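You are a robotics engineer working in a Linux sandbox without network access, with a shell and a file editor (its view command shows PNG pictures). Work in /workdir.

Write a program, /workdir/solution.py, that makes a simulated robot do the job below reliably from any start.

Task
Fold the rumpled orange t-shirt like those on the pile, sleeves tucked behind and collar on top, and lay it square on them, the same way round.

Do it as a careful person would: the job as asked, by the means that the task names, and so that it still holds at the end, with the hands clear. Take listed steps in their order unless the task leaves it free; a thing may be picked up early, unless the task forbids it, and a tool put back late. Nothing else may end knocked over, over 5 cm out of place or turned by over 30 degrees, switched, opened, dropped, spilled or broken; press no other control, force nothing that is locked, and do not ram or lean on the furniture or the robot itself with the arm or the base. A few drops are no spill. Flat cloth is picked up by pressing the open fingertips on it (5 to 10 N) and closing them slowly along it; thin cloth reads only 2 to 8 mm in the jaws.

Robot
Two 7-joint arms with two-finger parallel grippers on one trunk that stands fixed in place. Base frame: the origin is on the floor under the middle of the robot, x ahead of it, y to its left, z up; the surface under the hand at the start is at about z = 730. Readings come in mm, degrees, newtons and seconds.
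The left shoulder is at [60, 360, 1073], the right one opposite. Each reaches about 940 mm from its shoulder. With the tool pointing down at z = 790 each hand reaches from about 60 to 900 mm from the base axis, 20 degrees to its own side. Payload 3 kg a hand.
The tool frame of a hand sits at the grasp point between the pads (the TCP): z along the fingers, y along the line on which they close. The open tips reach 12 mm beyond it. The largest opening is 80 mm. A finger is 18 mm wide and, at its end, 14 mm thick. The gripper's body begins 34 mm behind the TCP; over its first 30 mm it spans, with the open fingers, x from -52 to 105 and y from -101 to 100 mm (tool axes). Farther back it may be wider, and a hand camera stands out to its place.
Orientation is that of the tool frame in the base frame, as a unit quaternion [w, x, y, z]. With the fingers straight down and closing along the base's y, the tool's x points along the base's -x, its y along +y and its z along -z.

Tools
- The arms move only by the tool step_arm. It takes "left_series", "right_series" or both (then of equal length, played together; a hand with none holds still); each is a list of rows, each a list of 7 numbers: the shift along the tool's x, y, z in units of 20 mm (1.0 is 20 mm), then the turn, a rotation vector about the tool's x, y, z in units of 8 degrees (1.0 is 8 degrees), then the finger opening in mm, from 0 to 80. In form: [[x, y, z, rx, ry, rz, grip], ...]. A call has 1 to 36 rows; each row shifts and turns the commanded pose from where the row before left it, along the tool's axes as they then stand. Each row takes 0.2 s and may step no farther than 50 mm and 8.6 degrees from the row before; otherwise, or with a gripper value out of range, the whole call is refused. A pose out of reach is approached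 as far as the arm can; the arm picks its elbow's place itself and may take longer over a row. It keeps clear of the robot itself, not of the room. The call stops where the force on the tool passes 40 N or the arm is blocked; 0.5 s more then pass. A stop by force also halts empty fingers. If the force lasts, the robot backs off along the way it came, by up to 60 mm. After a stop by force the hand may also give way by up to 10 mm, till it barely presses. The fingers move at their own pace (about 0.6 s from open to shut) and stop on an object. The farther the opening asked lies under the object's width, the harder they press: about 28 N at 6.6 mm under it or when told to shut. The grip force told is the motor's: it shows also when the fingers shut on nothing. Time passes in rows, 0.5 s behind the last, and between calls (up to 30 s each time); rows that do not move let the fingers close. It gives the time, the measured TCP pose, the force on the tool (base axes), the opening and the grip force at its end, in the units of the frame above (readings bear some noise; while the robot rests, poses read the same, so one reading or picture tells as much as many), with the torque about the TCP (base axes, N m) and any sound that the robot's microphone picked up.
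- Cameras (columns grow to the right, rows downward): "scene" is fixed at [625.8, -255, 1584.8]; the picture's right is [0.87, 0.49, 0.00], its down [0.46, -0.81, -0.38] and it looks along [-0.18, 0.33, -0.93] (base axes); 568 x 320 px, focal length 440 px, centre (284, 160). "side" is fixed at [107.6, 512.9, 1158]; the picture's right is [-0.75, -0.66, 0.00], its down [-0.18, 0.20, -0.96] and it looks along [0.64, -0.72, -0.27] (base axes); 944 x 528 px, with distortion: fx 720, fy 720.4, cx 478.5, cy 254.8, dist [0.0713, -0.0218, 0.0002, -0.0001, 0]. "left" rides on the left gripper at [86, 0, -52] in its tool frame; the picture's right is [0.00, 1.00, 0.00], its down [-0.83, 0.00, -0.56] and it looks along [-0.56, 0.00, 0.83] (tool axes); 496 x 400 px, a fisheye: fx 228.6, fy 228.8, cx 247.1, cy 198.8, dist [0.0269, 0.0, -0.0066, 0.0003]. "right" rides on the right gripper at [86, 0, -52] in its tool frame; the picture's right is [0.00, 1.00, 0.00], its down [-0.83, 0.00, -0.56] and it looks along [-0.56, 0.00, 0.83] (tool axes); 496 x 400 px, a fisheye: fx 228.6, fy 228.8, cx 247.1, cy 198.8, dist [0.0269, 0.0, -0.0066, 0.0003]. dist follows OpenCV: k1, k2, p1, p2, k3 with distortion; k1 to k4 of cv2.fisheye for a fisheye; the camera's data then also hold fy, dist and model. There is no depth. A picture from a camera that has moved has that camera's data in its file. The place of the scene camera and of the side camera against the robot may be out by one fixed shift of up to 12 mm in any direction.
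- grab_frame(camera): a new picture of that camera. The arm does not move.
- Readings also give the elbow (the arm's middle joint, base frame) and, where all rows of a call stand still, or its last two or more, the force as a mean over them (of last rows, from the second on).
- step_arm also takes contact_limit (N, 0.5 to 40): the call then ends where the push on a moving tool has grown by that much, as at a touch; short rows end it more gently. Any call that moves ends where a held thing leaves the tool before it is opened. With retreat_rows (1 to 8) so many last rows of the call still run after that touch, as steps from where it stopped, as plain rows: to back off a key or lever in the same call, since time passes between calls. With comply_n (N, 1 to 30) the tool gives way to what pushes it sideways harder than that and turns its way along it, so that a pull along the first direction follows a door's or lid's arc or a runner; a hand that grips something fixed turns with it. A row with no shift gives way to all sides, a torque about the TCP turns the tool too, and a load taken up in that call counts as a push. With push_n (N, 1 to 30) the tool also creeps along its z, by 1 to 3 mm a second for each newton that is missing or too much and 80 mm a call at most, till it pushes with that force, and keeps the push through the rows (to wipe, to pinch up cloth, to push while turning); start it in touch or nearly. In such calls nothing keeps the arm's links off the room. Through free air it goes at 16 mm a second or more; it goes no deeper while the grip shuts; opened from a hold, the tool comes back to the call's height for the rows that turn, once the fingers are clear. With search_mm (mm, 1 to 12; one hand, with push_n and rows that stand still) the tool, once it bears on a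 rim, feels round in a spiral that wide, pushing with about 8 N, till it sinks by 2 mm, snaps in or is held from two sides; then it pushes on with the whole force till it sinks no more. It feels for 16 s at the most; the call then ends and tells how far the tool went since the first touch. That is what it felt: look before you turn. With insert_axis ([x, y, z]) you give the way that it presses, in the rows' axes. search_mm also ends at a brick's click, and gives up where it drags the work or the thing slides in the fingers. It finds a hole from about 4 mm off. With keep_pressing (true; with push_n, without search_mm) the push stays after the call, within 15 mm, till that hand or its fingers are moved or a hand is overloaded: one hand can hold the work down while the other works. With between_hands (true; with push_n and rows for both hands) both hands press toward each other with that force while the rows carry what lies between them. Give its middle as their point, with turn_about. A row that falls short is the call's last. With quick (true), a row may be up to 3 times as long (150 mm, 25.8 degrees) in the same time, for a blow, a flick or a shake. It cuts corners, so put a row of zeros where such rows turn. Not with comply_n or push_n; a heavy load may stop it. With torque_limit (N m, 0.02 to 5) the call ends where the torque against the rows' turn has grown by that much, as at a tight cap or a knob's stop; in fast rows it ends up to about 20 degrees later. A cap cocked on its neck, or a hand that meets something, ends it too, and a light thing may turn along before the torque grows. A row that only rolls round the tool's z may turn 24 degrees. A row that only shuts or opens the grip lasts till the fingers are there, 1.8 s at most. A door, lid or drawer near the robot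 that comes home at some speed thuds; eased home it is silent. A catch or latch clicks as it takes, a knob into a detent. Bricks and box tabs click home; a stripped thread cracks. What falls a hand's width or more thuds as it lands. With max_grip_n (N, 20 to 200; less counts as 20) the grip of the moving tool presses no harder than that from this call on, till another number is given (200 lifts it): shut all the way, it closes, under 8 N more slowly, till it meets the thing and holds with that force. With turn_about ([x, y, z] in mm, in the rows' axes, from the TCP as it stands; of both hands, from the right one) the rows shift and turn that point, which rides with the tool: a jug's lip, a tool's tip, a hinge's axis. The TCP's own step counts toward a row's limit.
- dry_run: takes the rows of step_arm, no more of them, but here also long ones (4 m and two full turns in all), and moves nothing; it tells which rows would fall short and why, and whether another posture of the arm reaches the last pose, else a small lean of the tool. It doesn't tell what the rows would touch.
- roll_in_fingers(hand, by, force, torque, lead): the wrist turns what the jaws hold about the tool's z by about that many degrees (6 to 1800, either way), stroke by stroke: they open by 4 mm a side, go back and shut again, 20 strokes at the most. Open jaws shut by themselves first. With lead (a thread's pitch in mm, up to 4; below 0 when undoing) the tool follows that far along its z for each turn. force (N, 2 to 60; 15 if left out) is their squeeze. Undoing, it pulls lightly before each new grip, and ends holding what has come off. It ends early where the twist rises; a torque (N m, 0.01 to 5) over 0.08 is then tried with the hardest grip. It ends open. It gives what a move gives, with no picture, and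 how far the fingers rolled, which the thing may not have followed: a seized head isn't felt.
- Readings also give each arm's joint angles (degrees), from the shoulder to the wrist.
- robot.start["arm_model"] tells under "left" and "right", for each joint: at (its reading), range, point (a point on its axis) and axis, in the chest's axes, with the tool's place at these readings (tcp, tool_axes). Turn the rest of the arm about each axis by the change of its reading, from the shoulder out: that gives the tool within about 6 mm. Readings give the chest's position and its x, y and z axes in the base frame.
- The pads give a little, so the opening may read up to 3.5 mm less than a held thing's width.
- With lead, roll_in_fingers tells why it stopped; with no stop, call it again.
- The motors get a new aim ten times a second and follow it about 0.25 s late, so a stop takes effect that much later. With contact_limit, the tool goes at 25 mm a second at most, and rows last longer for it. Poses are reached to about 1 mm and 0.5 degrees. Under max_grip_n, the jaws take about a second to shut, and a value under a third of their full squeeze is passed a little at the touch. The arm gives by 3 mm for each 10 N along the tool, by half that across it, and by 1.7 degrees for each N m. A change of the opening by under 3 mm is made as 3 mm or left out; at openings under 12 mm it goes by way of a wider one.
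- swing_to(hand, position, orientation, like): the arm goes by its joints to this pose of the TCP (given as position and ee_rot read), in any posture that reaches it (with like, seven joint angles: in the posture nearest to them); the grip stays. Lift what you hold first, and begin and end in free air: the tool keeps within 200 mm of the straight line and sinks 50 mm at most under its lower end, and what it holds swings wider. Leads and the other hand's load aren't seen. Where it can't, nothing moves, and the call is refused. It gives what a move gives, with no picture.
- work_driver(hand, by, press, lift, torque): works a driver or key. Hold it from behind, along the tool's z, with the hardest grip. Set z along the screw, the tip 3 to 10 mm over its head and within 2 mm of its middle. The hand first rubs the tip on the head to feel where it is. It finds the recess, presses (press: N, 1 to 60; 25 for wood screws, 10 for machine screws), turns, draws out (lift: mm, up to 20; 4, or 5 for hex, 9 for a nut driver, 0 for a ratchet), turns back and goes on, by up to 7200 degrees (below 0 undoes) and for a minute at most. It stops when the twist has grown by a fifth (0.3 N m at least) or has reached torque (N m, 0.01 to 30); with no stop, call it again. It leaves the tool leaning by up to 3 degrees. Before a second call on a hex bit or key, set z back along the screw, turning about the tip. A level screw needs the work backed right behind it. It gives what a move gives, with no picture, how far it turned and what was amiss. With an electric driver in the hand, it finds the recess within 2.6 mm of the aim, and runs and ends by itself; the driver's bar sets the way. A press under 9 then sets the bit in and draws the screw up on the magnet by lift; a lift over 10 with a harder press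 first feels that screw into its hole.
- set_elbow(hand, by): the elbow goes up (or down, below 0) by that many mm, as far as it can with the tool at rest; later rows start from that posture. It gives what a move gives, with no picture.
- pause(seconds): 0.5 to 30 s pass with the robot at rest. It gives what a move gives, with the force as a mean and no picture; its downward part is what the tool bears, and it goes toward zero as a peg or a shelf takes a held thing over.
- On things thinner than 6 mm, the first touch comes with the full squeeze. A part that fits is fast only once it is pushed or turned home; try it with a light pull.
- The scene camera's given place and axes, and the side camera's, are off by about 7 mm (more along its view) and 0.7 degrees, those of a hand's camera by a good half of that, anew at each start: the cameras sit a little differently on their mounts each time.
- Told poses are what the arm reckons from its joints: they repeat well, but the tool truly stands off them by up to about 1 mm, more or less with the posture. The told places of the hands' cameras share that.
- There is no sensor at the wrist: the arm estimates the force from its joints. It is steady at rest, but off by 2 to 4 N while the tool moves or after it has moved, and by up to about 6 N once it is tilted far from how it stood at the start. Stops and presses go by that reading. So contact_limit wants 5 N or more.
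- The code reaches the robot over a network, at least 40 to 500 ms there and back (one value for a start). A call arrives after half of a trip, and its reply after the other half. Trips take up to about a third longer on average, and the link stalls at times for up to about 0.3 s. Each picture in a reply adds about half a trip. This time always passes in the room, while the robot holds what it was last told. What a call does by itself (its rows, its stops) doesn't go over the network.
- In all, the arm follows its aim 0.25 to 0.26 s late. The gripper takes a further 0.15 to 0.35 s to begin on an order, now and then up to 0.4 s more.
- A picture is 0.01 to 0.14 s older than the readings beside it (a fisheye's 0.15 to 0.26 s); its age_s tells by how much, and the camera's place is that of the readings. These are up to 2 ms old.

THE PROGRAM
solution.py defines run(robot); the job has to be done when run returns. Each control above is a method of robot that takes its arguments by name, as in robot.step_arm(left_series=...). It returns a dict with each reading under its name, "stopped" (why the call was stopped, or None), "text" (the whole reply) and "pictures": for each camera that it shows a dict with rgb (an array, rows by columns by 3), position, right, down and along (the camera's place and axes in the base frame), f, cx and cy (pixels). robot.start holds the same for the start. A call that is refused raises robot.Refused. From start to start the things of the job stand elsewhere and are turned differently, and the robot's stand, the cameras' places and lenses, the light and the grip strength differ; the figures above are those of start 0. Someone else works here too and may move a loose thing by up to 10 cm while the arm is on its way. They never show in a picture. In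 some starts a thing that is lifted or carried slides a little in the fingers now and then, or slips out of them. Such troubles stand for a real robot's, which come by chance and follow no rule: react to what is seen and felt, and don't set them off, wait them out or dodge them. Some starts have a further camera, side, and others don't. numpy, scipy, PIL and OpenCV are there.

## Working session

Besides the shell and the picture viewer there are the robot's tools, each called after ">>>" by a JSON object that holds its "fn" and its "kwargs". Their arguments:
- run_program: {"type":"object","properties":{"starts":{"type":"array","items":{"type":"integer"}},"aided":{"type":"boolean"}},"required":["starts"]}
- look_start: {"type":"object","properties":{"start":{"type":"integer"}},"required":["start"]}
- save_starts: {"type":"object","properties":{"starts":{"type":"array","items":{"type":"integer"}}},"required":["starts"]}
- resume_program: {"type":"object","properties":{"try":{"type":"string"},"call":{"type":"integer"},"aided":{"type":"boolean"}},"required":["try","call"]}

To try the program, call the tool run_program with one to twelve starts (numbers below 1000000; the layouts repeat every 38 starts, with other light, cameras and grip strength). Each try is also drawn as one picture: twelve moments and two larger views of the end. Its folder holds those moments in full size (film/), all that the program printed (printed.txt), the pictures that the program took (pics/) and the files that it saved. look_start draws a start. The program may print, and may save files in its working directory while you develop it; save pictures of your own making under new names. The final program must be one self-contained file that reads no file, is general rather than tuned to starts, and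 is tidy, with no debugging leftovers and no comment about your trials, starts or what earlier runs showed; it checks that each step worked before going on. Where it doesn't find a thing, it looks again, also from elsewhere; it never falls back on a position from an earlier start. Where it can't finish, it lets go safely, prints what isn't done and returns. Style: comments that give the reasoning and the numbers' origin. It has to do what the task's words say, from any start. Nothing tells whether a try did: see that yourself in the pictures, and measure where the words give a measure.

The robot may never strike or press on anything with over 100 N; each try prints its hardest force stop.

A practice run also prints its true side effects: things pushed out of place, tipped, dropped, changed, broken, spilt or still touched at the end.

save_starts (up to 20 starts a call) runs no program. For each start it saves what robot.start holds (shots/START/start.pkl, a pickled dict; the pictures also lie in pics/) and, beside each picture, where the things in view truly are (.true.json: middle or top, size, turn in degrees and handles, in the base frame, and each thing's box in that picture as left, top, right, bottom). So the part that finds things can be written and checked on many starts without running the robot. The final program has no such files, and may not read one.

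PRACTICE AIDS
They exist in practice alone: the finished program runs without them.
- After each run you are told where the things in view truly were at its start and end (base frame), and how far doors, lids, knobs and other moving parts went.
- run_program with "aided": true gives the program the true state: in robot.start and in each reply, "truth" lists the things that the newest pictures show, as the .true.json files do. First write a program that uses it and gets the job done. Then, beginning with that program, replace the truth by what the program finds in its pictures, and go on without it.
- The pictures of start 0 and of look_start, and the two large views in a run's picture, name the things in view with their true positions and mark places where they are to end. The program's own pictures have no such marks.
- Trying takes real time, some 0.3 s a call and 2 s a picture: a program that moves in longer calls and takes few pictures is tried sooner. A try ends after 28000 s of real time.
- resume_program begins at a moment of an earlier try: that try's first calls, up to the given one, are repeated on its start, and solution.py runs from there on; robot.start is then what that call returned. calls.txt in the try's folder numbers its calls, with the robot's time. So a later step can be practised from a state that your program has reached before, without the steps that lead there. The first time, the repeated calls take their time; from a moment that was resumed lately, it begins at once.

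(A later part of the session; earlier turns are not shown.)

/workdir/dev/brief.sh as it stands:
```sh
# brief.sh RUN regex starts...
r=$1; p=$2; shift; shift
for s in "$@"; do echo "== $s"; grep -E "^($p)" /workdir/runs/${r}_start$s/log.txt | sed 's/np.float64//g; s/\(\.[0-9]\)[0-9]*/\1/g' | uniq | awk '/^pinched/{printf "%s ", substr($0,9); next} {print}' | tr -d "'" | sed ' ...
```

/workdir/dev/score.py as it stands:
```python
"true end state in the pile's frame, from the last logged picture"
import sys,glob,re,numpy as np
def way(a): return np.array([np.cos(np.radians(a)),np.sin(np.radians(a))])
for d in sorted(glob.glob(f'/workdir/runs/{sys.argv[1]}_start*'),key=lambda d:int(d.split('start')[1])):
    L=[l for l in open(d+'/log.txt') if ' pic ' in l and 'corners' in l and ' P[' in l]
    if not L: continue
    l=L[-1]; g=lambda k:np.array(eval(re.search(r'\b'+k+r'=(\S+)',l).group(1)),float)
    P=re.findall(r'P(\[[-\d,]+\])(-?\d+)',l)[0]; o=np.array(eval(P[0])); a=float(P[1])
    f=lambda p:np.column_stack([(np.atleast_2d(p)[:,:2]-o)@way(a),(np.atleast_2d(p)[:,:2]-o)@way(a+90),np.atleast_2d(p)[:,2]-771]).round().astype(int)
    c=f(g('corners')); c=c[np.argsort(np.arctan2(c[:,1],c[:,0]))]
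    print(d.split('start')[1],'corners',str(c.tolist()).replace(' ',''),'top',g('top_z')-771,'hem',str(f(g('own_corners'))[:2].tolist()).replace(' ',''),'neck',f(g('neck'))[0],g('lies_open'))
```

>>> {"fn": "run_program", "kwargs": {"starts": [0,3,6,11,13,14,21,22,25,28,29,32], "aided": true}}

```text
start 0: the program ran to its end; ended at 339 s after 143 calls; force stops 1, the hardest at 40 N; side effects: none; picture: runs/023_start0/film.png
truly, at the start (base frame, mm): orange t-shirt middle [641.0, -54.0, 756.0], its own corners (two of the hem, then the upper outer ends) [[585.0, -73.0, 736.0], [614.0, -28.0, 732.0], [649.0, -88.0, 731.0], [650.0, 91.0, 737.0]], the middle of its top edge [684.0, -19.0, 732.0], 20% lying open; folded orange t-shirt middle [686.0, -355.0, 761.0], turned -89.0 degrees; folded orange t-shirt middle [684.0, -363.0, 740.0], turned -92.0 degrees
truly, at the end (base frame, mm): orange t-shirt middle [642.0, -333.0, 788.0], its own corners (two of the hem, then the upper outer ends) [[721.0, -243.0, 777.0], [707.0, -371.0, 777.0], [698.0, -315.0, 794.0], [676.0, -283.0, 778.0]], the middle of its top edge [768.0, -338.0, 774.0], 29% lying open; folded orange t-shirt middle [666.0, -339.0, 761.0], turned -87.0 degrees; folded orange t-shirt middle [667.0, -332.0, 740.0], turned -86.0 degrees
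The shirt lies folded on the pile.

start 3: the program ran to its end; ended at 273 s after 122 calls; force stops 0; side effects: none; picture: runs/023_start3/film.png
truly, at the start (base frame, mm): orange t-shirt middle [551.0, -83.0, 756.0], its own corners (two of the hem, then the upper outer ends) [[493.0, -95.0, 736.0], [528.0, -54.0, 732.0], [554.0, -117.0, 731.0], [578.0, 61.0, 737.0]], the middle of its top edge [598.0, -53.0, 732.0], 20% lying open; folded orange t-shirt middle [583.0, -421.0, 761.0], turned -72.0 degrees; folded orange t-shirt middle [585.0, -422.0, 740.0], turned -74.0 degrees; wash basket middle [845.0, 360.0, 795.0], turned -90.0 degrees
truly, at the end (base frame, mm): orange t-shirt middle [573.0, -419.0, 786.0], its own corners (two of the hem, then the upper outer ends) [[632.0, -323.0, 773.0], [694.0, -485.0, 775.0], [621.0, -362.0, 790.0], [567.0, -350.0, 788.0]], the middle of its top edge [688.0, -370.0, 772.0], 29% lying open; folded orange t-shirt middle [583.0, -421.0, 761.0], turned -72.0 degrees; folded orange t-shirt middle [585.0, -422.0, 740.0], turned -74.0 degrees
The shirt lies folded on the pile.

start 6: the program ran to its end; ended at 201 s after 78 calls; force stops 0; side effects: none; picture: runs/023_start6/film.png
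truly, at the start (base frame, mm): orange t-shirt middle [441.0, -205.0, 756.0], its own corners (two of the hem, then the upper outer ends) [[393.0, -241.0, 736.0], [407.0, -189.0, 732.0], [458.0, -235.0, 731.0], [403.0, -63.0, 737.0]], the middle of its top edge [470.0, -158.0, 732.0], 21% lying open; folded orange t-shirt middle [484.0, -540.0, 761.0], turned -80.0 degrees; folded orange t-shirt middle [486.0, -541.0, 740.0], turned -83.0 degrees
truly, at the end (base frame, mm): orange t-shirt middle [372.0, 176.0, 740.0], its own corners (two of the hem, then the upper outer ends) [[251.0, -69.0, 736.0], [439.0, 57.0, 732.0], [563.0, 252.0, 731.0], [365.0, 297.0, 740.0]], the middle of its top edge [324.0, 369.0, 733.0], 59% lying open; folded orange t-shirt middle [484.0, -540.0, 761.0], turned -80.0 degrees; folded orange t-shirt middle [486.0, -541.0, 740.0], turned -83.0 degrees
Setback: the shirt does not lie open
Not done: the shirt does not lie folded on the pile.

start 11: the program ran to its end; ended at 511 s after 258 calls; force stops 8, the hardest at 40 N; side effects: shirt pile was pushed out of place; picture: runs/023_start11/film.png
truly, at the start (base frame, mm): orange t-shirt middle [741.0, 81.0, 756.0], its own corners (two of the hem, then the upper outer ends) [[696.0, 42.0, 736.0], [706.0, 94.0, 732.0], [761.0, 52.0, 731.0], [693.0, 219.0, 737.0]], the middle of its top edge [767.0, 130.0, 732.0], 20% lying open; folded orange t-shirt middle [801.0, -301.0, 761.0], turned -118.0 degrees; folded orange t-shirt middle [795.0, -303.0, 740.0], turned -121.0 degrees
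truly, at the end (base frame, mm): orange t-shirt middle [810.0, -256.0, 788.0], its own corners (two of the hem, then the upper outer ends) [[921.0, -217.0, 781.0], [866.0, -356.0, 775.0], [858.0, -259.0, 780.0], [876.0, -194.0, 791.0]], the middle of its top edge [926.0, -295.0, 771.0], 28% lying open; folded orange t-shirt middle [808.0, -263.0, 761.0], turned -105.0 degrees; folded orange t-shirt middle [805.0, -260.0, 740.0], turned -106.0 degrees
Setback: the pile does not slide back to its place

start 13: the program ran to its end; ended at 403 s after 197 calls; force stops 7, the hardest at 40 N; side effects: none; picture: runs/023_start13/film.png
truly, at the start (base frame, mm): orange t-shirt middle [615.0, -205.0, 756.0], its own corners (two of the hem, then the upper outer ends) [[558.0, -219.0, 736.0], [591.0, -177.0, 732.0], [620.0, -239.0, 731.0], [635.0, -60.0, 737.0]], the middle of its top edge [661.0, -173.0, 732.0], 20% lying open; folded orange t-shirt middle [650.0, -586.0, 761.0], turned -74.0 degrees; folded orange t-shirt middle [652.0, -588.0, 740.0], turned -77.0 degrees
truly, at the end (base frame, mm): orange t-shirt middle [644.0, -576.0, 786.0], its own corners (two of the hem, then the upper outer ends) [[747.0, -529.0, 776.0], [717.0, -660.0, 778.0], [700.0, -558.0, 786.0], [656.0, -495.0, 789.0]], the middle of its top edge [765.0, -597.0, 769.0], 27% lying open; folded orange t-shirt middle [643.0, -582.0, 761.0], turned -97.0 degrees; folded orange t-shirt middle [643.0, -581.0, 740.0], turned -98.0 degrees
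Setback: the pile does not slide back to its place

start 14: the program ran to its end; ended at 267 s after 140 calls; force stops 1, the hardest at 40 N; side effects: none; picture: runs/023_start14/film.png
truly, at the start (base frame, mm): orange t-shirt middle [551.0, -117.0, 756.0], its own corners (two of the hem, then the upper outer ends) [[496.0, -138.0, 736.0], [524.0, -92.0, 732.0], [560.0, -151.0, 731.0], [555.0, 29.0, 737.0]], the middle of its top edge [593.0, -80.0, 732.0], 20% lying open; folded orange t-shirt middle [490.0, -420.0, 761.0], turned -98.0 degrees; folded orange t-shirt middle [486.0, -435.0, 740.0], turned -101.0 degrees; wash basket middle [795.0, 410.0, 795.0], turned -90.0 degrees
truly, at the end (base frame, mm): orange t-shirt middle [474.0, -391.0, 785.0], its own corners (two of the hem, then the upper outer ends) [[565.0, -342.0, 774.0], [547.0, -492.0, 776.0], [546.0, -376.0, 782.0], [511.0, -316.0, 781.0]], the middle of its top edge [607.0, -398.0, 771.0], 30% lying open; folded orange t-shirt middle [488.0, -402.0, 761.0], turned -97.0 degrees; folded orange t-shirt middle [487.0, -408.0, 740.0], turned -98.0 degrees
The shirt lies folded on the pile.

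start 21: the program ran to its end; ended at 391 s after 182 calls; force stops 5, the hardest at 40 N; side effects: none; picture: runs/023_start21/film.png
truly, at the start (base frame, mm): orange t-shirt middle [683.0, 47.0, 756.0], its own corners (two of the hem, then the upper outer ends) [[631.0, 19.0, 736.0], [653.0, 68.0, 732.0], [697.0, 15.0, 731.0], [668.0, 193.0, 737.0]], the middle of its top edge [720.0, 90.0, 732.0], 20% lying open; folded orange t-shirt middle [760.0, -403.0, 761.0], turned -74.0 degrees; folded orange t-shirt middle [762.0, -405.0, 740.0], turned -77.0 degrees
truly, at the end (base frame, mm): orange t-shirt middle [740.0, -397.0, 787.0], its own corners (two of the hem, then the upper outer ends) [[830.0, -354.0, 776.0], [814.0, -477.0, 773.0], [801.0, -377.0, 801.0], [782.0, -332.0, 797.0]], the middle of its top edge [867.0, -423.0, 772.0], 29% lying open; folded orange t-shirt middle [747.0, -399.0, 761.0], turned -95.0 degrees; folded orange t-shirt middle [744.0, -394.0, 740.0], turned -95.0 degrees
Setback: the pile does not slide back to its place

start 22: the program ran to its end; ended at 402 s after 203 calls; force stops 5, the hardest at 40 N; side effects: none; picture: runs/023_start22/film.png
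truly, at the start (base frame, mm): orange t-shirt middle [662.0, 72.0, 756.0], its own corners (two of the hem, then the upper outer ends) [[604.0, 57.0, 736.0], [636.0, 100.0, 732.0], [667.0, 38.0, 731.0], [680.0, 217.0, 737.0]], the middle of its top edge [707.0, 105.0, 732.0], 21% lying open; folded orange t-shirt middle [746.0, -331.0, 761.0], turned -117.0 degrees; folded orange t-shirt middle [741.0, -333.0, 740.0], turned -119.0 degrees
truly, at the end (base frame, mm): orange t-shirt middle [742.0, -290.0, 786.0], its own corners (two of the hem, then the upper outer ends) [[838.0, -275.0, 785.0], [811.0, -371.0, 777.0], [803.0, -283.0, 799.0], [808.0, -227.0, 788.0]], the middle of its top edge [858.0, -342.0, 773.0], 29% lying open; folded orange t-shirt middle [751.0, -299.0, 761.0], turned -108.0 degrees; folded orange t-shirt middle [748.0, -297.0, 740.0], turned -110.0 degrees
Setback: the pile does not slide back to its place

start 25: the program ran to its end; ended at 457 s after 185 calls; force stops 0; side effects: none; picture: runs/023_start25/film.png
truly, at the start (base frame, mm): orange t-shirt middle [467.0, -2.0, 756.0], its own corners (two of the hem, then the upper outer ends) [[425.0, -45.0, 736.0], [431.0, 9.0, 732.0], [489.0, -28.0, 731.0], [407.0, 132.0, 737.0]], the middle of its top edge [488.0, 50.0, 732.0], 20% lying open; folded orange t-shirt middle [459.0, -276.0, 761.0], turned -118.0 degrees; folded orange t-shirt middle [454.0, -278.0, 740.0], turned -121.0 degrees
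truly, at the end (base frame, mm): orange t-shirt middle [453.0, -268.0, 787.0], its own corners (two of the hem, then the upper outer ends) [[567.0, -223.0, 780.0], [500.0, -379.0, 778.0], [504.0, -260.0, 794.0], [525.0, -242.0, 785.0]], the middle of its top edge [548.0, -328.0, 775.0], 27% lying open; folded orange t-shirt middle [459.0, -276.0, 761.0], turned -118.0 degrees; folded orange t-shirt middle [454.0, -278.0, 740.0], turned -121.0 degrees
The shirt lies folded on the pile.

start 28: the program ran to its end; ended at 296 s after 154 calls; force stops 1, the hardest at 40 N; side effects: none; picture: runs/023_start28/film.png
truly, at the start (base frame, mm): orange t-shirt middle [441.0, 58.0, 756.0], its own corners (two of the hem, then the upper outer ends) [[381.0, 55.0, 736.0], [422.0, 90.0, 732.0], [438.0, 23.0, 731.0], [490.0, 195.0, 737.0]], the middle of its top edge [491.0, 80.0, 732.0], 20% lying open; folded orange t-shirt middle [391.0, -209.0, 761.0], turned -102.0 degrees; folded orange t-shirt middle [388.0, -221.0, 740.0], turned -105.0 degrees
truly, at the end (base frame, mm): orange t-shirt middle [384.0, -215.0, 784.0], its own corners (two of the hem, then the upper outer ends) [[462.0, -132.0, 783.0], [472.0, -287.0, 773.0], [439.0, -191.0, 790.0], [417.0, -141.0, 793.0]], the middle of its top edge [519.0, -212.0, 773.0], 31% lying open; folded orange t-shirt middle [401.0, -215.0, 761.0], turned -86.0 degrees; folded orange t-shirt middle [415.0, -222.0, 740.0], turned -89.0 degrees
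The shirt lies folded on the pile.

start 29: the program ran to its end; ended at 476 s after 212 calls; force stops 6, the hardest at 40 N; side effects: none; picture: runs/023_start29/film.png
truly, at the start (base frame, mm): orange t-shirt middle [447.0, -43.0, 756.0], its own corners (two of the hem, then the upper outer ends) [[395.0, -71.0, 736.0], [417.0, -22.0, 732.0], [461.0, -75.0, 731.0], [432.0, 103.0, 737.0]], the middle of its top edge [484.0, -1.0, 732.0], 20% lying open; wash basket middle [795.0, 410.0, 795.0], turned -90.0 degrees; folded orange t-shirt middle [580.0, -500.0, 761.0], turned -101.0 degrees
truly, at the end (base frame, mm): orange t-shirt middle [572.0, -482.0, 783.0], its own corners (two of the hem, then the upper outer ends) [[673.0, -441.0, 778.0], [635.0, -583.0, 773.0], [639.0, -477.0, 785.0], [640.0, -443.0, 784.0]], the middle of its top edge [698.0, -528.0, 769.0], 32% lying open; folded orange t-shirt middle [581.0, -487.0, 761.0], turned -113.0 degrees; folded orange t-shirt middle [581.0, -484.0, 740.0], turned -114.0 degrees
Setback: the pile does not slide back to its place

start 32: the program ran to its end; ended at 449 s after 204 calls; force stops 6, the hardest at 40 N; side effects: none; picture: runs/023_start32/film.png
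truly, at the start (base frame, mm): orange t-shirt middle [623.0, -114.0, 756.0], its own corners (two of the hem, then the upper outer ends) [[574.0, -148.0, 736.0], [590.0, -96.0, 732.0], [640.0, -145.0, 731.0], [592.0, 29.0, 737.0]], the middle of its top edge [655.0, -68.0, 732.0], 20% lying open; folded orange t-shirt middle [718.0, -432.0, 761.0], turned -117.0 degrees; folded orange t-shirt middle [713.0, -433.0, 740.0], turned -120.0 degrees
truly, at the end (base frame, mm): orange t-shirt middle [697.0, -412.0, 782.0], its own corners (two of the hem, then the upper outer ends) [[809.0, -344.0, 762.0], [721.0, -536.0, 776.0], [758.0, -405.0, 778.0], [730.0, -339.0, 779.0]], the middle of its top edge [827.0, -432.0, 770.0], 31% lying open; folded orange t-shirt middle [703.0, -429.0, 761.0], turned -106.0 degrees; folded orange t-shirt middle [700.0, -430.0, 740.0], turned -107.0 degrees
Setback: the pile does not slide back to its place
```

```bash
cd /workdir; python3 dev/score.py 023; sh dev/brief.sh 023 'shove|return' 0 11 13 14 21 28 29 | cut -c1-60 | sed 's/shove trouble.*/  STOP/' | tr '\n' ';' | sed 's/==/\n==/g'; python3 dev/sheet.py 023 all 'd\d\d_end' 6 170 0.95
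```

```text
0 corners [[-116,-105,12],[81,-119,1],[98,98,13],[-121,94,26]] top 48.0 hem [[60,93,6],[39,-34,6]] neck [102  -4   3] 0.29
3 corners [[-96,-108,30],[104,-100,0],[103,105,14],[-109,107,-2]] top 41.0 hem [[77,78,2],[86,-95,4]] neck [116  16   1] 0.29
11 corners [[-92,-105,17],[96,-105,7],[120,92,8],[-98,106,16]] top 47.0 hem [[97,74,10],[80,-75,4]] neck [122   0   0] 0.28
13 corners [[-104,-103,18],[94,-104,1],[115,106,5],[-94,110,20]] top 45.0 hem [[97,65,5],[83,-68,7]] neck [123   0  -2] 0.27
14 corners [[-127,-81,12],[91,-97,15],[105,114,0],[-115,106,7]] top 40.0 hem [[69,69,3],[70,-82,5]] neck [118  18   0] 0.3
21 corners [[-114,-105,10],[107,-114,-1],[122,83,12],[-108,102,14]] top 41.0 hem [[79,52,5],[74,-72,2]] neck [122 -13   1] 0.29
22 corners [[-122,-103,19],[92,-116,-2],[111,89,10],[-109,109,25]] top 41.0 hem [[75,50,14],[79,-50,6]] neck [115  -8   2] 0.29
25 corners [[-101,-99,26],[85,-110,15],[99,87,22],[-106,114,12]] top 45.0 hem [[70,97,9],[85,-72,7]] neck [103  -4   4] 0.27
28 corners [[-127,-104,15],[91,-120,2],[106,101,4],[-118,102,25]] top 36.0 hem [[67,79,12],[66,-77,2]] neck [118  -5   2] 0.31
29 corners [[-114,-108,26],[109,-110,3],[106,107,6],[-117,101,9]] top 37.0 hem [[67,78,7],[87,-67,2]] neck [124   8  -2] 0.32
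32 corners [[-122,-70,23],[117,-89,0],[134,86,-3],[-112,117,-16]] top 40.0 hem [[78,111,-9],[47,-98,5]] neck [120  31  -1] 0.31

== 0;shove -41 100 right 0 [ 802. -458.  754.];return 79 -73 1.8;shove 90 73 right 0 [ 597. -141.  754.];return 84 -3 0.8;shove 180 84 right 0 [ 439. -358.  754.];  STOP;return 17 -14 3.4;
== 11;shove -41 280 right 13 [ 858. -450.  754.];shove 90 80 left 1 [746.  89. 754.];return 207 -116 4.0;shove 90 116 left 1 [726.  20. 754.];  STOP;return 217 -41 -1.4;shove 90 41 right 0 [710. -34. 754.];return 222 9 -4.5;shove 180 222 right 0 [ 479. -102.  754.];  STOP;return 191 -12 -0.7;shove 180 191 right 0 [ 505. -121.  754.];  STOP;return 161 -25 2.6;shove 90 25 right 0 [734. -80. 754.];return 161 10 -1.3;shove 180 161 right 0 [ 521. -152.  754.];  STOP;return 150 0 1.3;shove 180 150 right 0 [ 528. -161.  754.];  STOP;return 115 -12 4.0;shove 180 115 right 0 [ 559. -178.  754.];  STOP;return 85 -22 7.1;shove 180 85 right 0 [ 584. -193.  754.];  STOP;return 65 -28 9.5;shove 180 65 right 0 [ 601. -203.  754.];  STOP;return 41 -33 11.2;shove 180 41 right 0 [ 622. -212.  754.];return 2 -38 13.9;
== 13;shove -90 220 right 0 [ 690. -718.  754.];  STOP;return -20 -203 5.8;shove 90 203 right 0 [ 545. -251.  754.];  STOP;return 21 -191 -6.3;shove 90 191 right 0 [ 578. -254.  754.];  STOP;return 44 -128 -10.2;shove 90 128 right 0 [ 584. -315.  754.];  STOP;return 63 -65 -16.4;shove 90 65 right 0 [ 593. -371.  754.];  STOP;return 66 -25 -20.7;shove 90 25 right 0 [ 603. -408.  754.];return 70 7 -25.8;shove 180 70 right 0 [ 425. -548.  754.];  STOP;return 56 6 -25.9;shove 180 56 right 0 [ 439. -549.  754.];  STOP;return 32 4 -25.1;shove 180 32 right 0 [ 462. -554.  754.];return 1 3 -24.5;
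== 14;shove -90 40 right 0 [ 476. -562.  754.];return 0 -45 5.1;shove 90 45 right 0 [ 505. -232.  754.];  STOP;return 6 -20 0.7;
== 21;shove -90 180 right 0 [ 798. -537.  754.];return -10 -182 4.6;shove 90 182 right 0 [658. -89. 754.];  STOP;return 8 -142 -1.1;shove 90 142 right 0 [ 682. -125.  754.];  STOP;return 25 -114 -7.0;shove 90 114 right 0 [ 698. -148.  754.];  STOP;return 39 -67 -13.0;shove 90 67 right 0 [ 713. -191.  754.];  STOP;return 46 -23 -18.2;shove 90 23 right 0 [ 722. -231.  754.];return 53 7 -23.2;shove 180 53 right 0 [ 548. -379.  754.];  STOP;return 11 5 -22.7;
== 28;shove 139 140 right 0 [304. -86. 754.];return -105 88 9.3;shove -90 88 right 0 [ 489. -450.  754.];  STOP;return -96 32 13.5;shove -90 32 right 0 [ 496. -387.  754.];return -93 10 16.6;shove 0 93 right 0 [ 650. -204.  754.];return -11 7 13.5;
== 29;shove -90 120 right 0 [ 560. -636.  754.];shove -41 60 right 0 [ 714. -486.  754.];return 31 -174 6.1;shove 90 174 right 0 [ 582. -176.  754.];  STOP;return 45 -143 2.2;shove 90 143 right 0 [ 585. -206.  754.];  STOP;return 61 -111 -2.7;shove 90 111 right 0 [ 587. -234.  754.];  STOP;return 71 -67 -7.3;shove 180 71 right 0 [ 388. -361.  754.];  STOP;return 34 -71 -6.5;shove 90 71 right 0 [ 618. -281.  754.];  STOP;return 40 -20 -11.0;shove 180 40 right 0 [ 408. -404.  754.];  STOP;return 18 -22 -10.0;shove 90 22 right 0 [ 629. -334.  754.];return 22 -7 -13.7;shove 180 22 right 0 [ 424. -415.  754.];return 2 -8 -12.3;
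```

View /workdir/view/a.jpg

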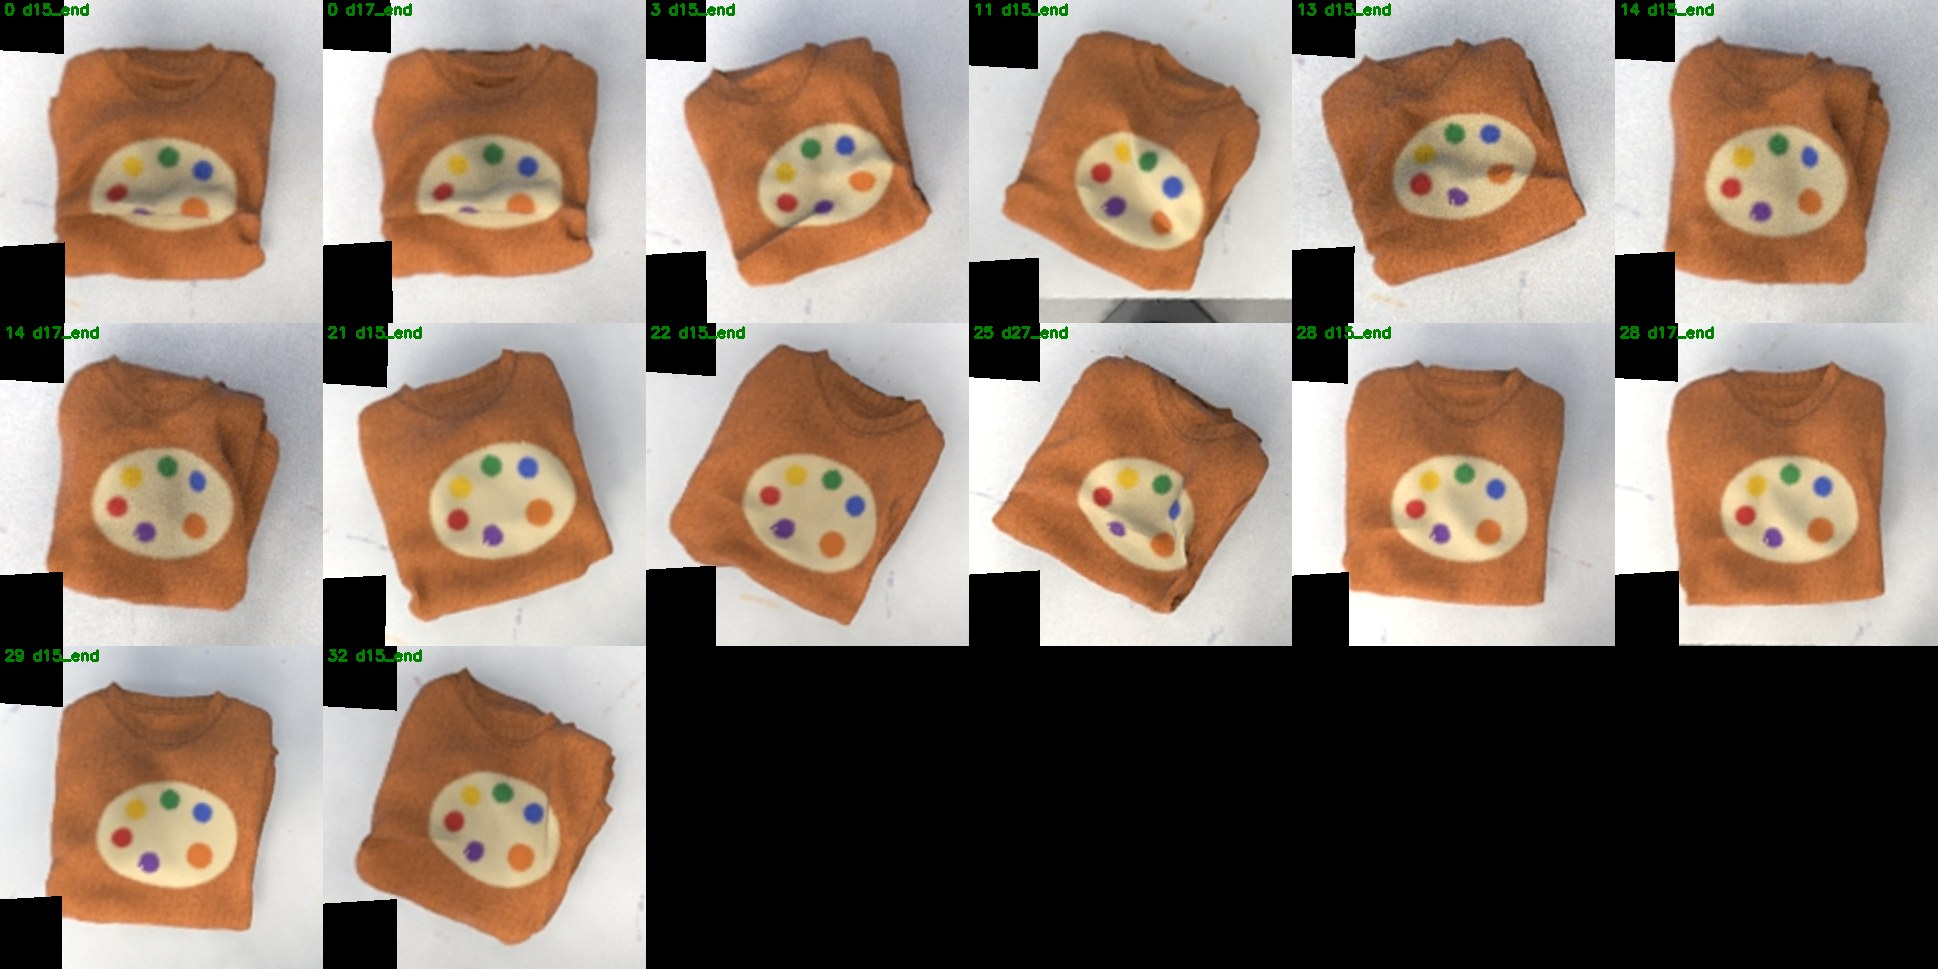

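```bash
cd /workdir && diff <(sed -n '/def stroke/,/def way_in/p' dev/c_job_021.py) <(sed -n '/def stroke/,/def way_in/p' src/c_job.py); for s in 11 13 21 22 29 32; do echo $s $(ls runs/023_start$s/film | tail -5) '|' $(grep 'passed its' runs/023_start$s/log.txt | grep -o 't=[0-9.]*'); done; awk '/^return/{f=1} f' runs/023_start21/log.txt | grep -v ' dry ' | sed 's/: the force.*//; s/corners=.* P\[/P[/' | grep -v '^route\|^PERF\|trouble' | cut -c1-150 | head -24
```

```text
6c6
<         places = np.column_stack([touch + np.outer([25, -distance], outward), [TABLE + 17] * 2])
---
>         places = np.column_stack([touch + np.outer([25, -distance], outward), [TABLE + 24] * 2])
11 07_229s.png 08_283s.png 09_333s.png 10_412s.png 11_511s.png | t=339.8 t=373.7 t=390.0 t=417.3 t=443.3 t=459.1 t=474.7 t=490.1
13 07_187s.png 08_224s.png 09_279s.png 10_329s.png 11_403s.png | t=231.3 t=289.9 t=303.6 t=318.9 t=331.1 t=357.0 t=381.2
21 07_193s.png 08_244s.png 09_282s.png 10_349s.png 11_391s.png | t=299.3 t=313.2 t=329.4 t=344.9 t=374.5
22 07_193s.png 08_242s.png 09_276s.png 10_349s.png 11_402s.png | t=305.9 t=323.1 t=338.8 t=354.4 t=369.8
29 07_216s.png 08_271s.png 09_317s.png 10_397s.png 11_476s.png | t=330.6 t=347.1 t=363.9 t=382.0 t=399.6 t=417.5
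32 07_203s.png 08_258s.png 09_317s.png 10_374s.png 11_449s.png | t=316.9 t=339.4 t=359.6 t=380.3 t=400.9 t=430.8
return -10 -182 4.6
shove 90 182 right 0 [658. -89. 754.]
#127 [2077s t=292.1] step 5  | r [657,-90,930] F[-1,-2,-1] w79.6 q[37,30,-9,99,-19,56,-70] 
#129 [2079s t=294.5] step 6  | r [659,-89,806] F[0,1,0] w79.6 q[37,42,-10,99,-19,44,-67] 
#130 [2083s t=296.6] step 6  | r [658,-89,754] F[1,-1,2] w79.6 q[36,48,-10,96,-19,41,-65] 
#131 [2097s t=299.3] step 19  | r [687,-163,759] F[0,1,0] w79.6 q[31,47,-12,99,-19,37,-72] stopped in row 10 (right hand)
#132 [2104s t=300.9] step 4  | r [682,-149,930] F[1,1,1] w79.6 q[32,29,-10,101,-19,53,-75] 
#133 [2106s t=303.2] step 7  | r [770,-417,1071] F[0,0,0] w79.6 q[14,32,-19,77,-11,72,-89] 
#134 pic right P[722,-264]15
return 8 -142 -1.1
shove 90 142 right 0 [ 682. -125.  754.]
#135 [2112s t=306.3] step 8  | r [681,-124,929] F[2,-1,0] w79.6 q[34,32,-11,96,-17,58,-70] 
#137 [2115s t=308.7] step 6  | r [682,-124,805] F[0,1,0] w79.6 q[34,44,-11,95,-16,46,-67] 
#138 [2117s t=310.8] step 6  | r [683,-126,754] F[1,-1,1] w79.6 q[34,50,-11,93,-16,43,-65] 
#139 [2130s t=313.2] step 15  | r [698,-183,758] F[1,-1,-2] w79.6 q[30,48,-12,97,-18,39,-68] stopped in row 8 (right hand)
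#140 [2136s t=314.9] step 4  | r [694,-169,930] F[0,0,-2] w79.6 q[30,30,-11,99,-18,55,-72] 
#141 [2138s t=317.9] step 7  | r [752,-422,1071] F[1,-1,1] w79.6 q[15,28,-19,84,-12,70,-88] 
#142 pic right P[723,-288]10
return 25 -114 -7.0
shove 90 114 right 0 [ 698. -148.  754.]
#143 [2144s t=321.6] step 7  | r [697,-150,929] F[0,0,-1] w79.6 q[32,33,-12,93,-15,60,-68] 
#145 [2146s t=324.7] step 6  | r [697,-146,805] F[1,-1,-1] w79.6 q[31,45,-10,92,-16,49,-64] 
#146 [2148s t=326.8] step 6  | r [698,-148,754] F[0,1,2] w79.6 q[32,52,-11,90,-15,45,-64] 
#147 [2162s t=329.4] step 13  | r [710,-222,760] F[1,0,-1] w79.6 q[26,49,-12,95,-16,41,-68] stopped in row 9 (right hand)
```

```bash
cd /workdir && python3 dev/sheet.py 023 14,32,3,28 'd0[5-9]_lie|d\d\d_strip|d10_packet|carry_side' 5 280 0.68; cp view/a.jpg view/b.jpg;  python3 dev/sheet.py 023 6,25 'd\d\d_(diag|lie|strip|packet)' 7 300 0.45;  sh dev/brief.sh 023 'near|lie|diagonal|folded|tail|pinched|TROUBLE|sleeve|variant|half seen' 6 25 14 32
```

```text
== 6
near 189.0 pile [ 483. -542.] 10.0 yc 130 xn 237.0
{L3.9} tail [430. -72.] 403
{R4.0} diagonal 600 -136
{L6.1} lie 626 -86 up False length 498 wedge 100 hem 295 True fold [-102, -104, -105, -109, -113, -115, -118, -124] bow 2 span [ 93. 103. 114.] True
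{L4.6, R3.0} lie 531 -87 up True length 435 wedge 110 hem 321 False fold [-102, -103, -103, -104, -104, -103, -105, -105] bow 2 span [ 98. 101. 124.] False
{L4.0, R3.3} lie 467 -91 up False length 422 wedge 126 hem 262 False fold [-91, -71, -58, -58, -53, -59, -62, -74] bow 19 span [85. 66. 67.] False
{L3.8, R2.2} {R2.5} {R3.4} TROUBLE the shirt does not lie open [run, work, fold_near_side, __init__]
== 25
near 235.0 pile [ 466. -273.] -28.6 yc 219 xn 283.0
{L3.4} tail [478.  46.] 385
tail [418.  80.] 352
tail [364.  68.] 370
{L2.5} tail [310.  20.] 432
{R6.4} diagonal 549 139
{L6.7} tail [358.  76.] 368
tail [548. 132.] 314
tail [332.  90.] 359
{L3.1} tail [382.  60.] 375
tail [562. 124.] 326
tail [366. 120.] 321
{L3.6} tail [474.  36.] 395
{R3.9} diagonal 564 -137
{L3.1} lie 513 -86 up False length 485 wedge 99 hem 276 True fold [-95, -95, -98, -100, -103, -105, -107, -120] bow 6 span [ 91. 100.  99.] True
{L3.4, R3.4} lie 580 -89 up True length 479 wedge 101 hem 268 True fold [-97, -96, -95, -94, -93, -94, -93, -94] bow 1 span [92. 90. 83.] False
{L3.4, R2.8} {R3.9} lie 513 -85 up False length 483 wedge 97 hem 268 True fold [-81, -80, -86, -88, -88, -92, -96, -102] bow 3 span [84. 82. 87.] True
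sleeve brush 2
{L3.6, R2.8} sleeve brush 2
folded [386. 220.] 92.9 length 465 widths [203, 210, 211, 213, 209, 206, 199] widest 109 print []
{L7.8, R5.0} half seen -13
folded [388. 121.] 95.3 length 231 widths [218, 216, 218, 216, 215, 214, 210] widest 111 print []
folded [388. 121.] 95.8 length 231 widths [218, 218, 218, 216, 214, 214, 210] widest 112 print []
variant carry 52 free 184 skew 4 brush 0
{L8.1, R7.6} 
== 14
near 237.0 pile [ 490. -421.] -6.6 yc 130 xn 285.0
{L4.1} tail [424. -62.] 392
{R4.0} diagonal 621 -136
{L5.0} lie 582 -84 up False length 493 wedge 100 hem 292 True fold [-96, -99, -102, -105, -109, -114, -118, -130] bow 5 span [ 94.  97. 110.] True
{L4.0, R3.1} lie 638 -88 up True length 487 wedge 103 hem 285 True fold [-104, -104, -105, -107, -105, -105, -107, -107] bow 1 span [103. 101. 102.] False
{L3.4, R3.4} lie 602 -86 up False length 495 wedge 99 hem 276 True fold [-89, -93, -96, -96, -98, -100, -104, -108] bow 2 span [100.  87.  94.] True
sleeve brush 2
{L5.4, R7.4} sleeve brush 2
folded [389. 124.] 92.5 length 472 widths [205, 209, 215, 218, 215, 217, 213] widest 112 print []
{L3.2, R3.2} {L4.5, R3.6} half seen 0
folded [394. 129.] 93.9 length 244 widths [203, 217, 218, 217, 219, 219, 220] widest 111 print []
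folded [394. 129.] 94.5 length 243 widths [206, 217, 218, 217, 220, 219, 220] widest 111 print []
variant carry 66 free 180 skew 0 brush 1
{L10.4, R8.6} 
== 32
near 387.0 pile [ 722. -435.] -27.0 yc 154 xn 417.0
{L3.8} tail [550. -76.] 406
{R3.8} diagonal 600 -137
{L5.2} lie 587 -86 up False length 493 wedge 99 hem 292 True fold [-110, -113, -117, -122, -126, -129, -135, -144] bow 3 span [108. 111. 120.] True
{L7.5, R2.3} {R3.5} lie 620 -91 up True length 476 wedge 103 hem 278 True fold [-105, -103, -102, -101, -104, -103, -102, -103] bow 2 span [107. 102.  97.] False
{L7.8, R3.5} lie 619 -92 up False length 489 wedge 101 hem 271 True fold [-112, -112, -111, -107, -104, -104, -99, -99] bow 2 span [125. 106.  87.] True
sleeve brush 2
{L5.5, R3.5} sleeve brush 2
folded [534. 142.] 91.0 length 470 widths [207, 213, 221, 221, 223, 219, 217] widest 113 print []
{L5.5, R3.8} half seen 2
folded [539. 223.] 93.1 length 242 widths [215, 217, 223, 224, 219, 221, 225] widest 114 print []
folded [539. 223.] 92.8 length 242 widths [217, 217, 224, 223, 219, 221, 225] widest 114 print []
variant carry 52 free 193 skew 0 brush 1
{L8.4, R7.5} TROUBLE the pile does not slide back to its place [run, work, return_pile]
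```

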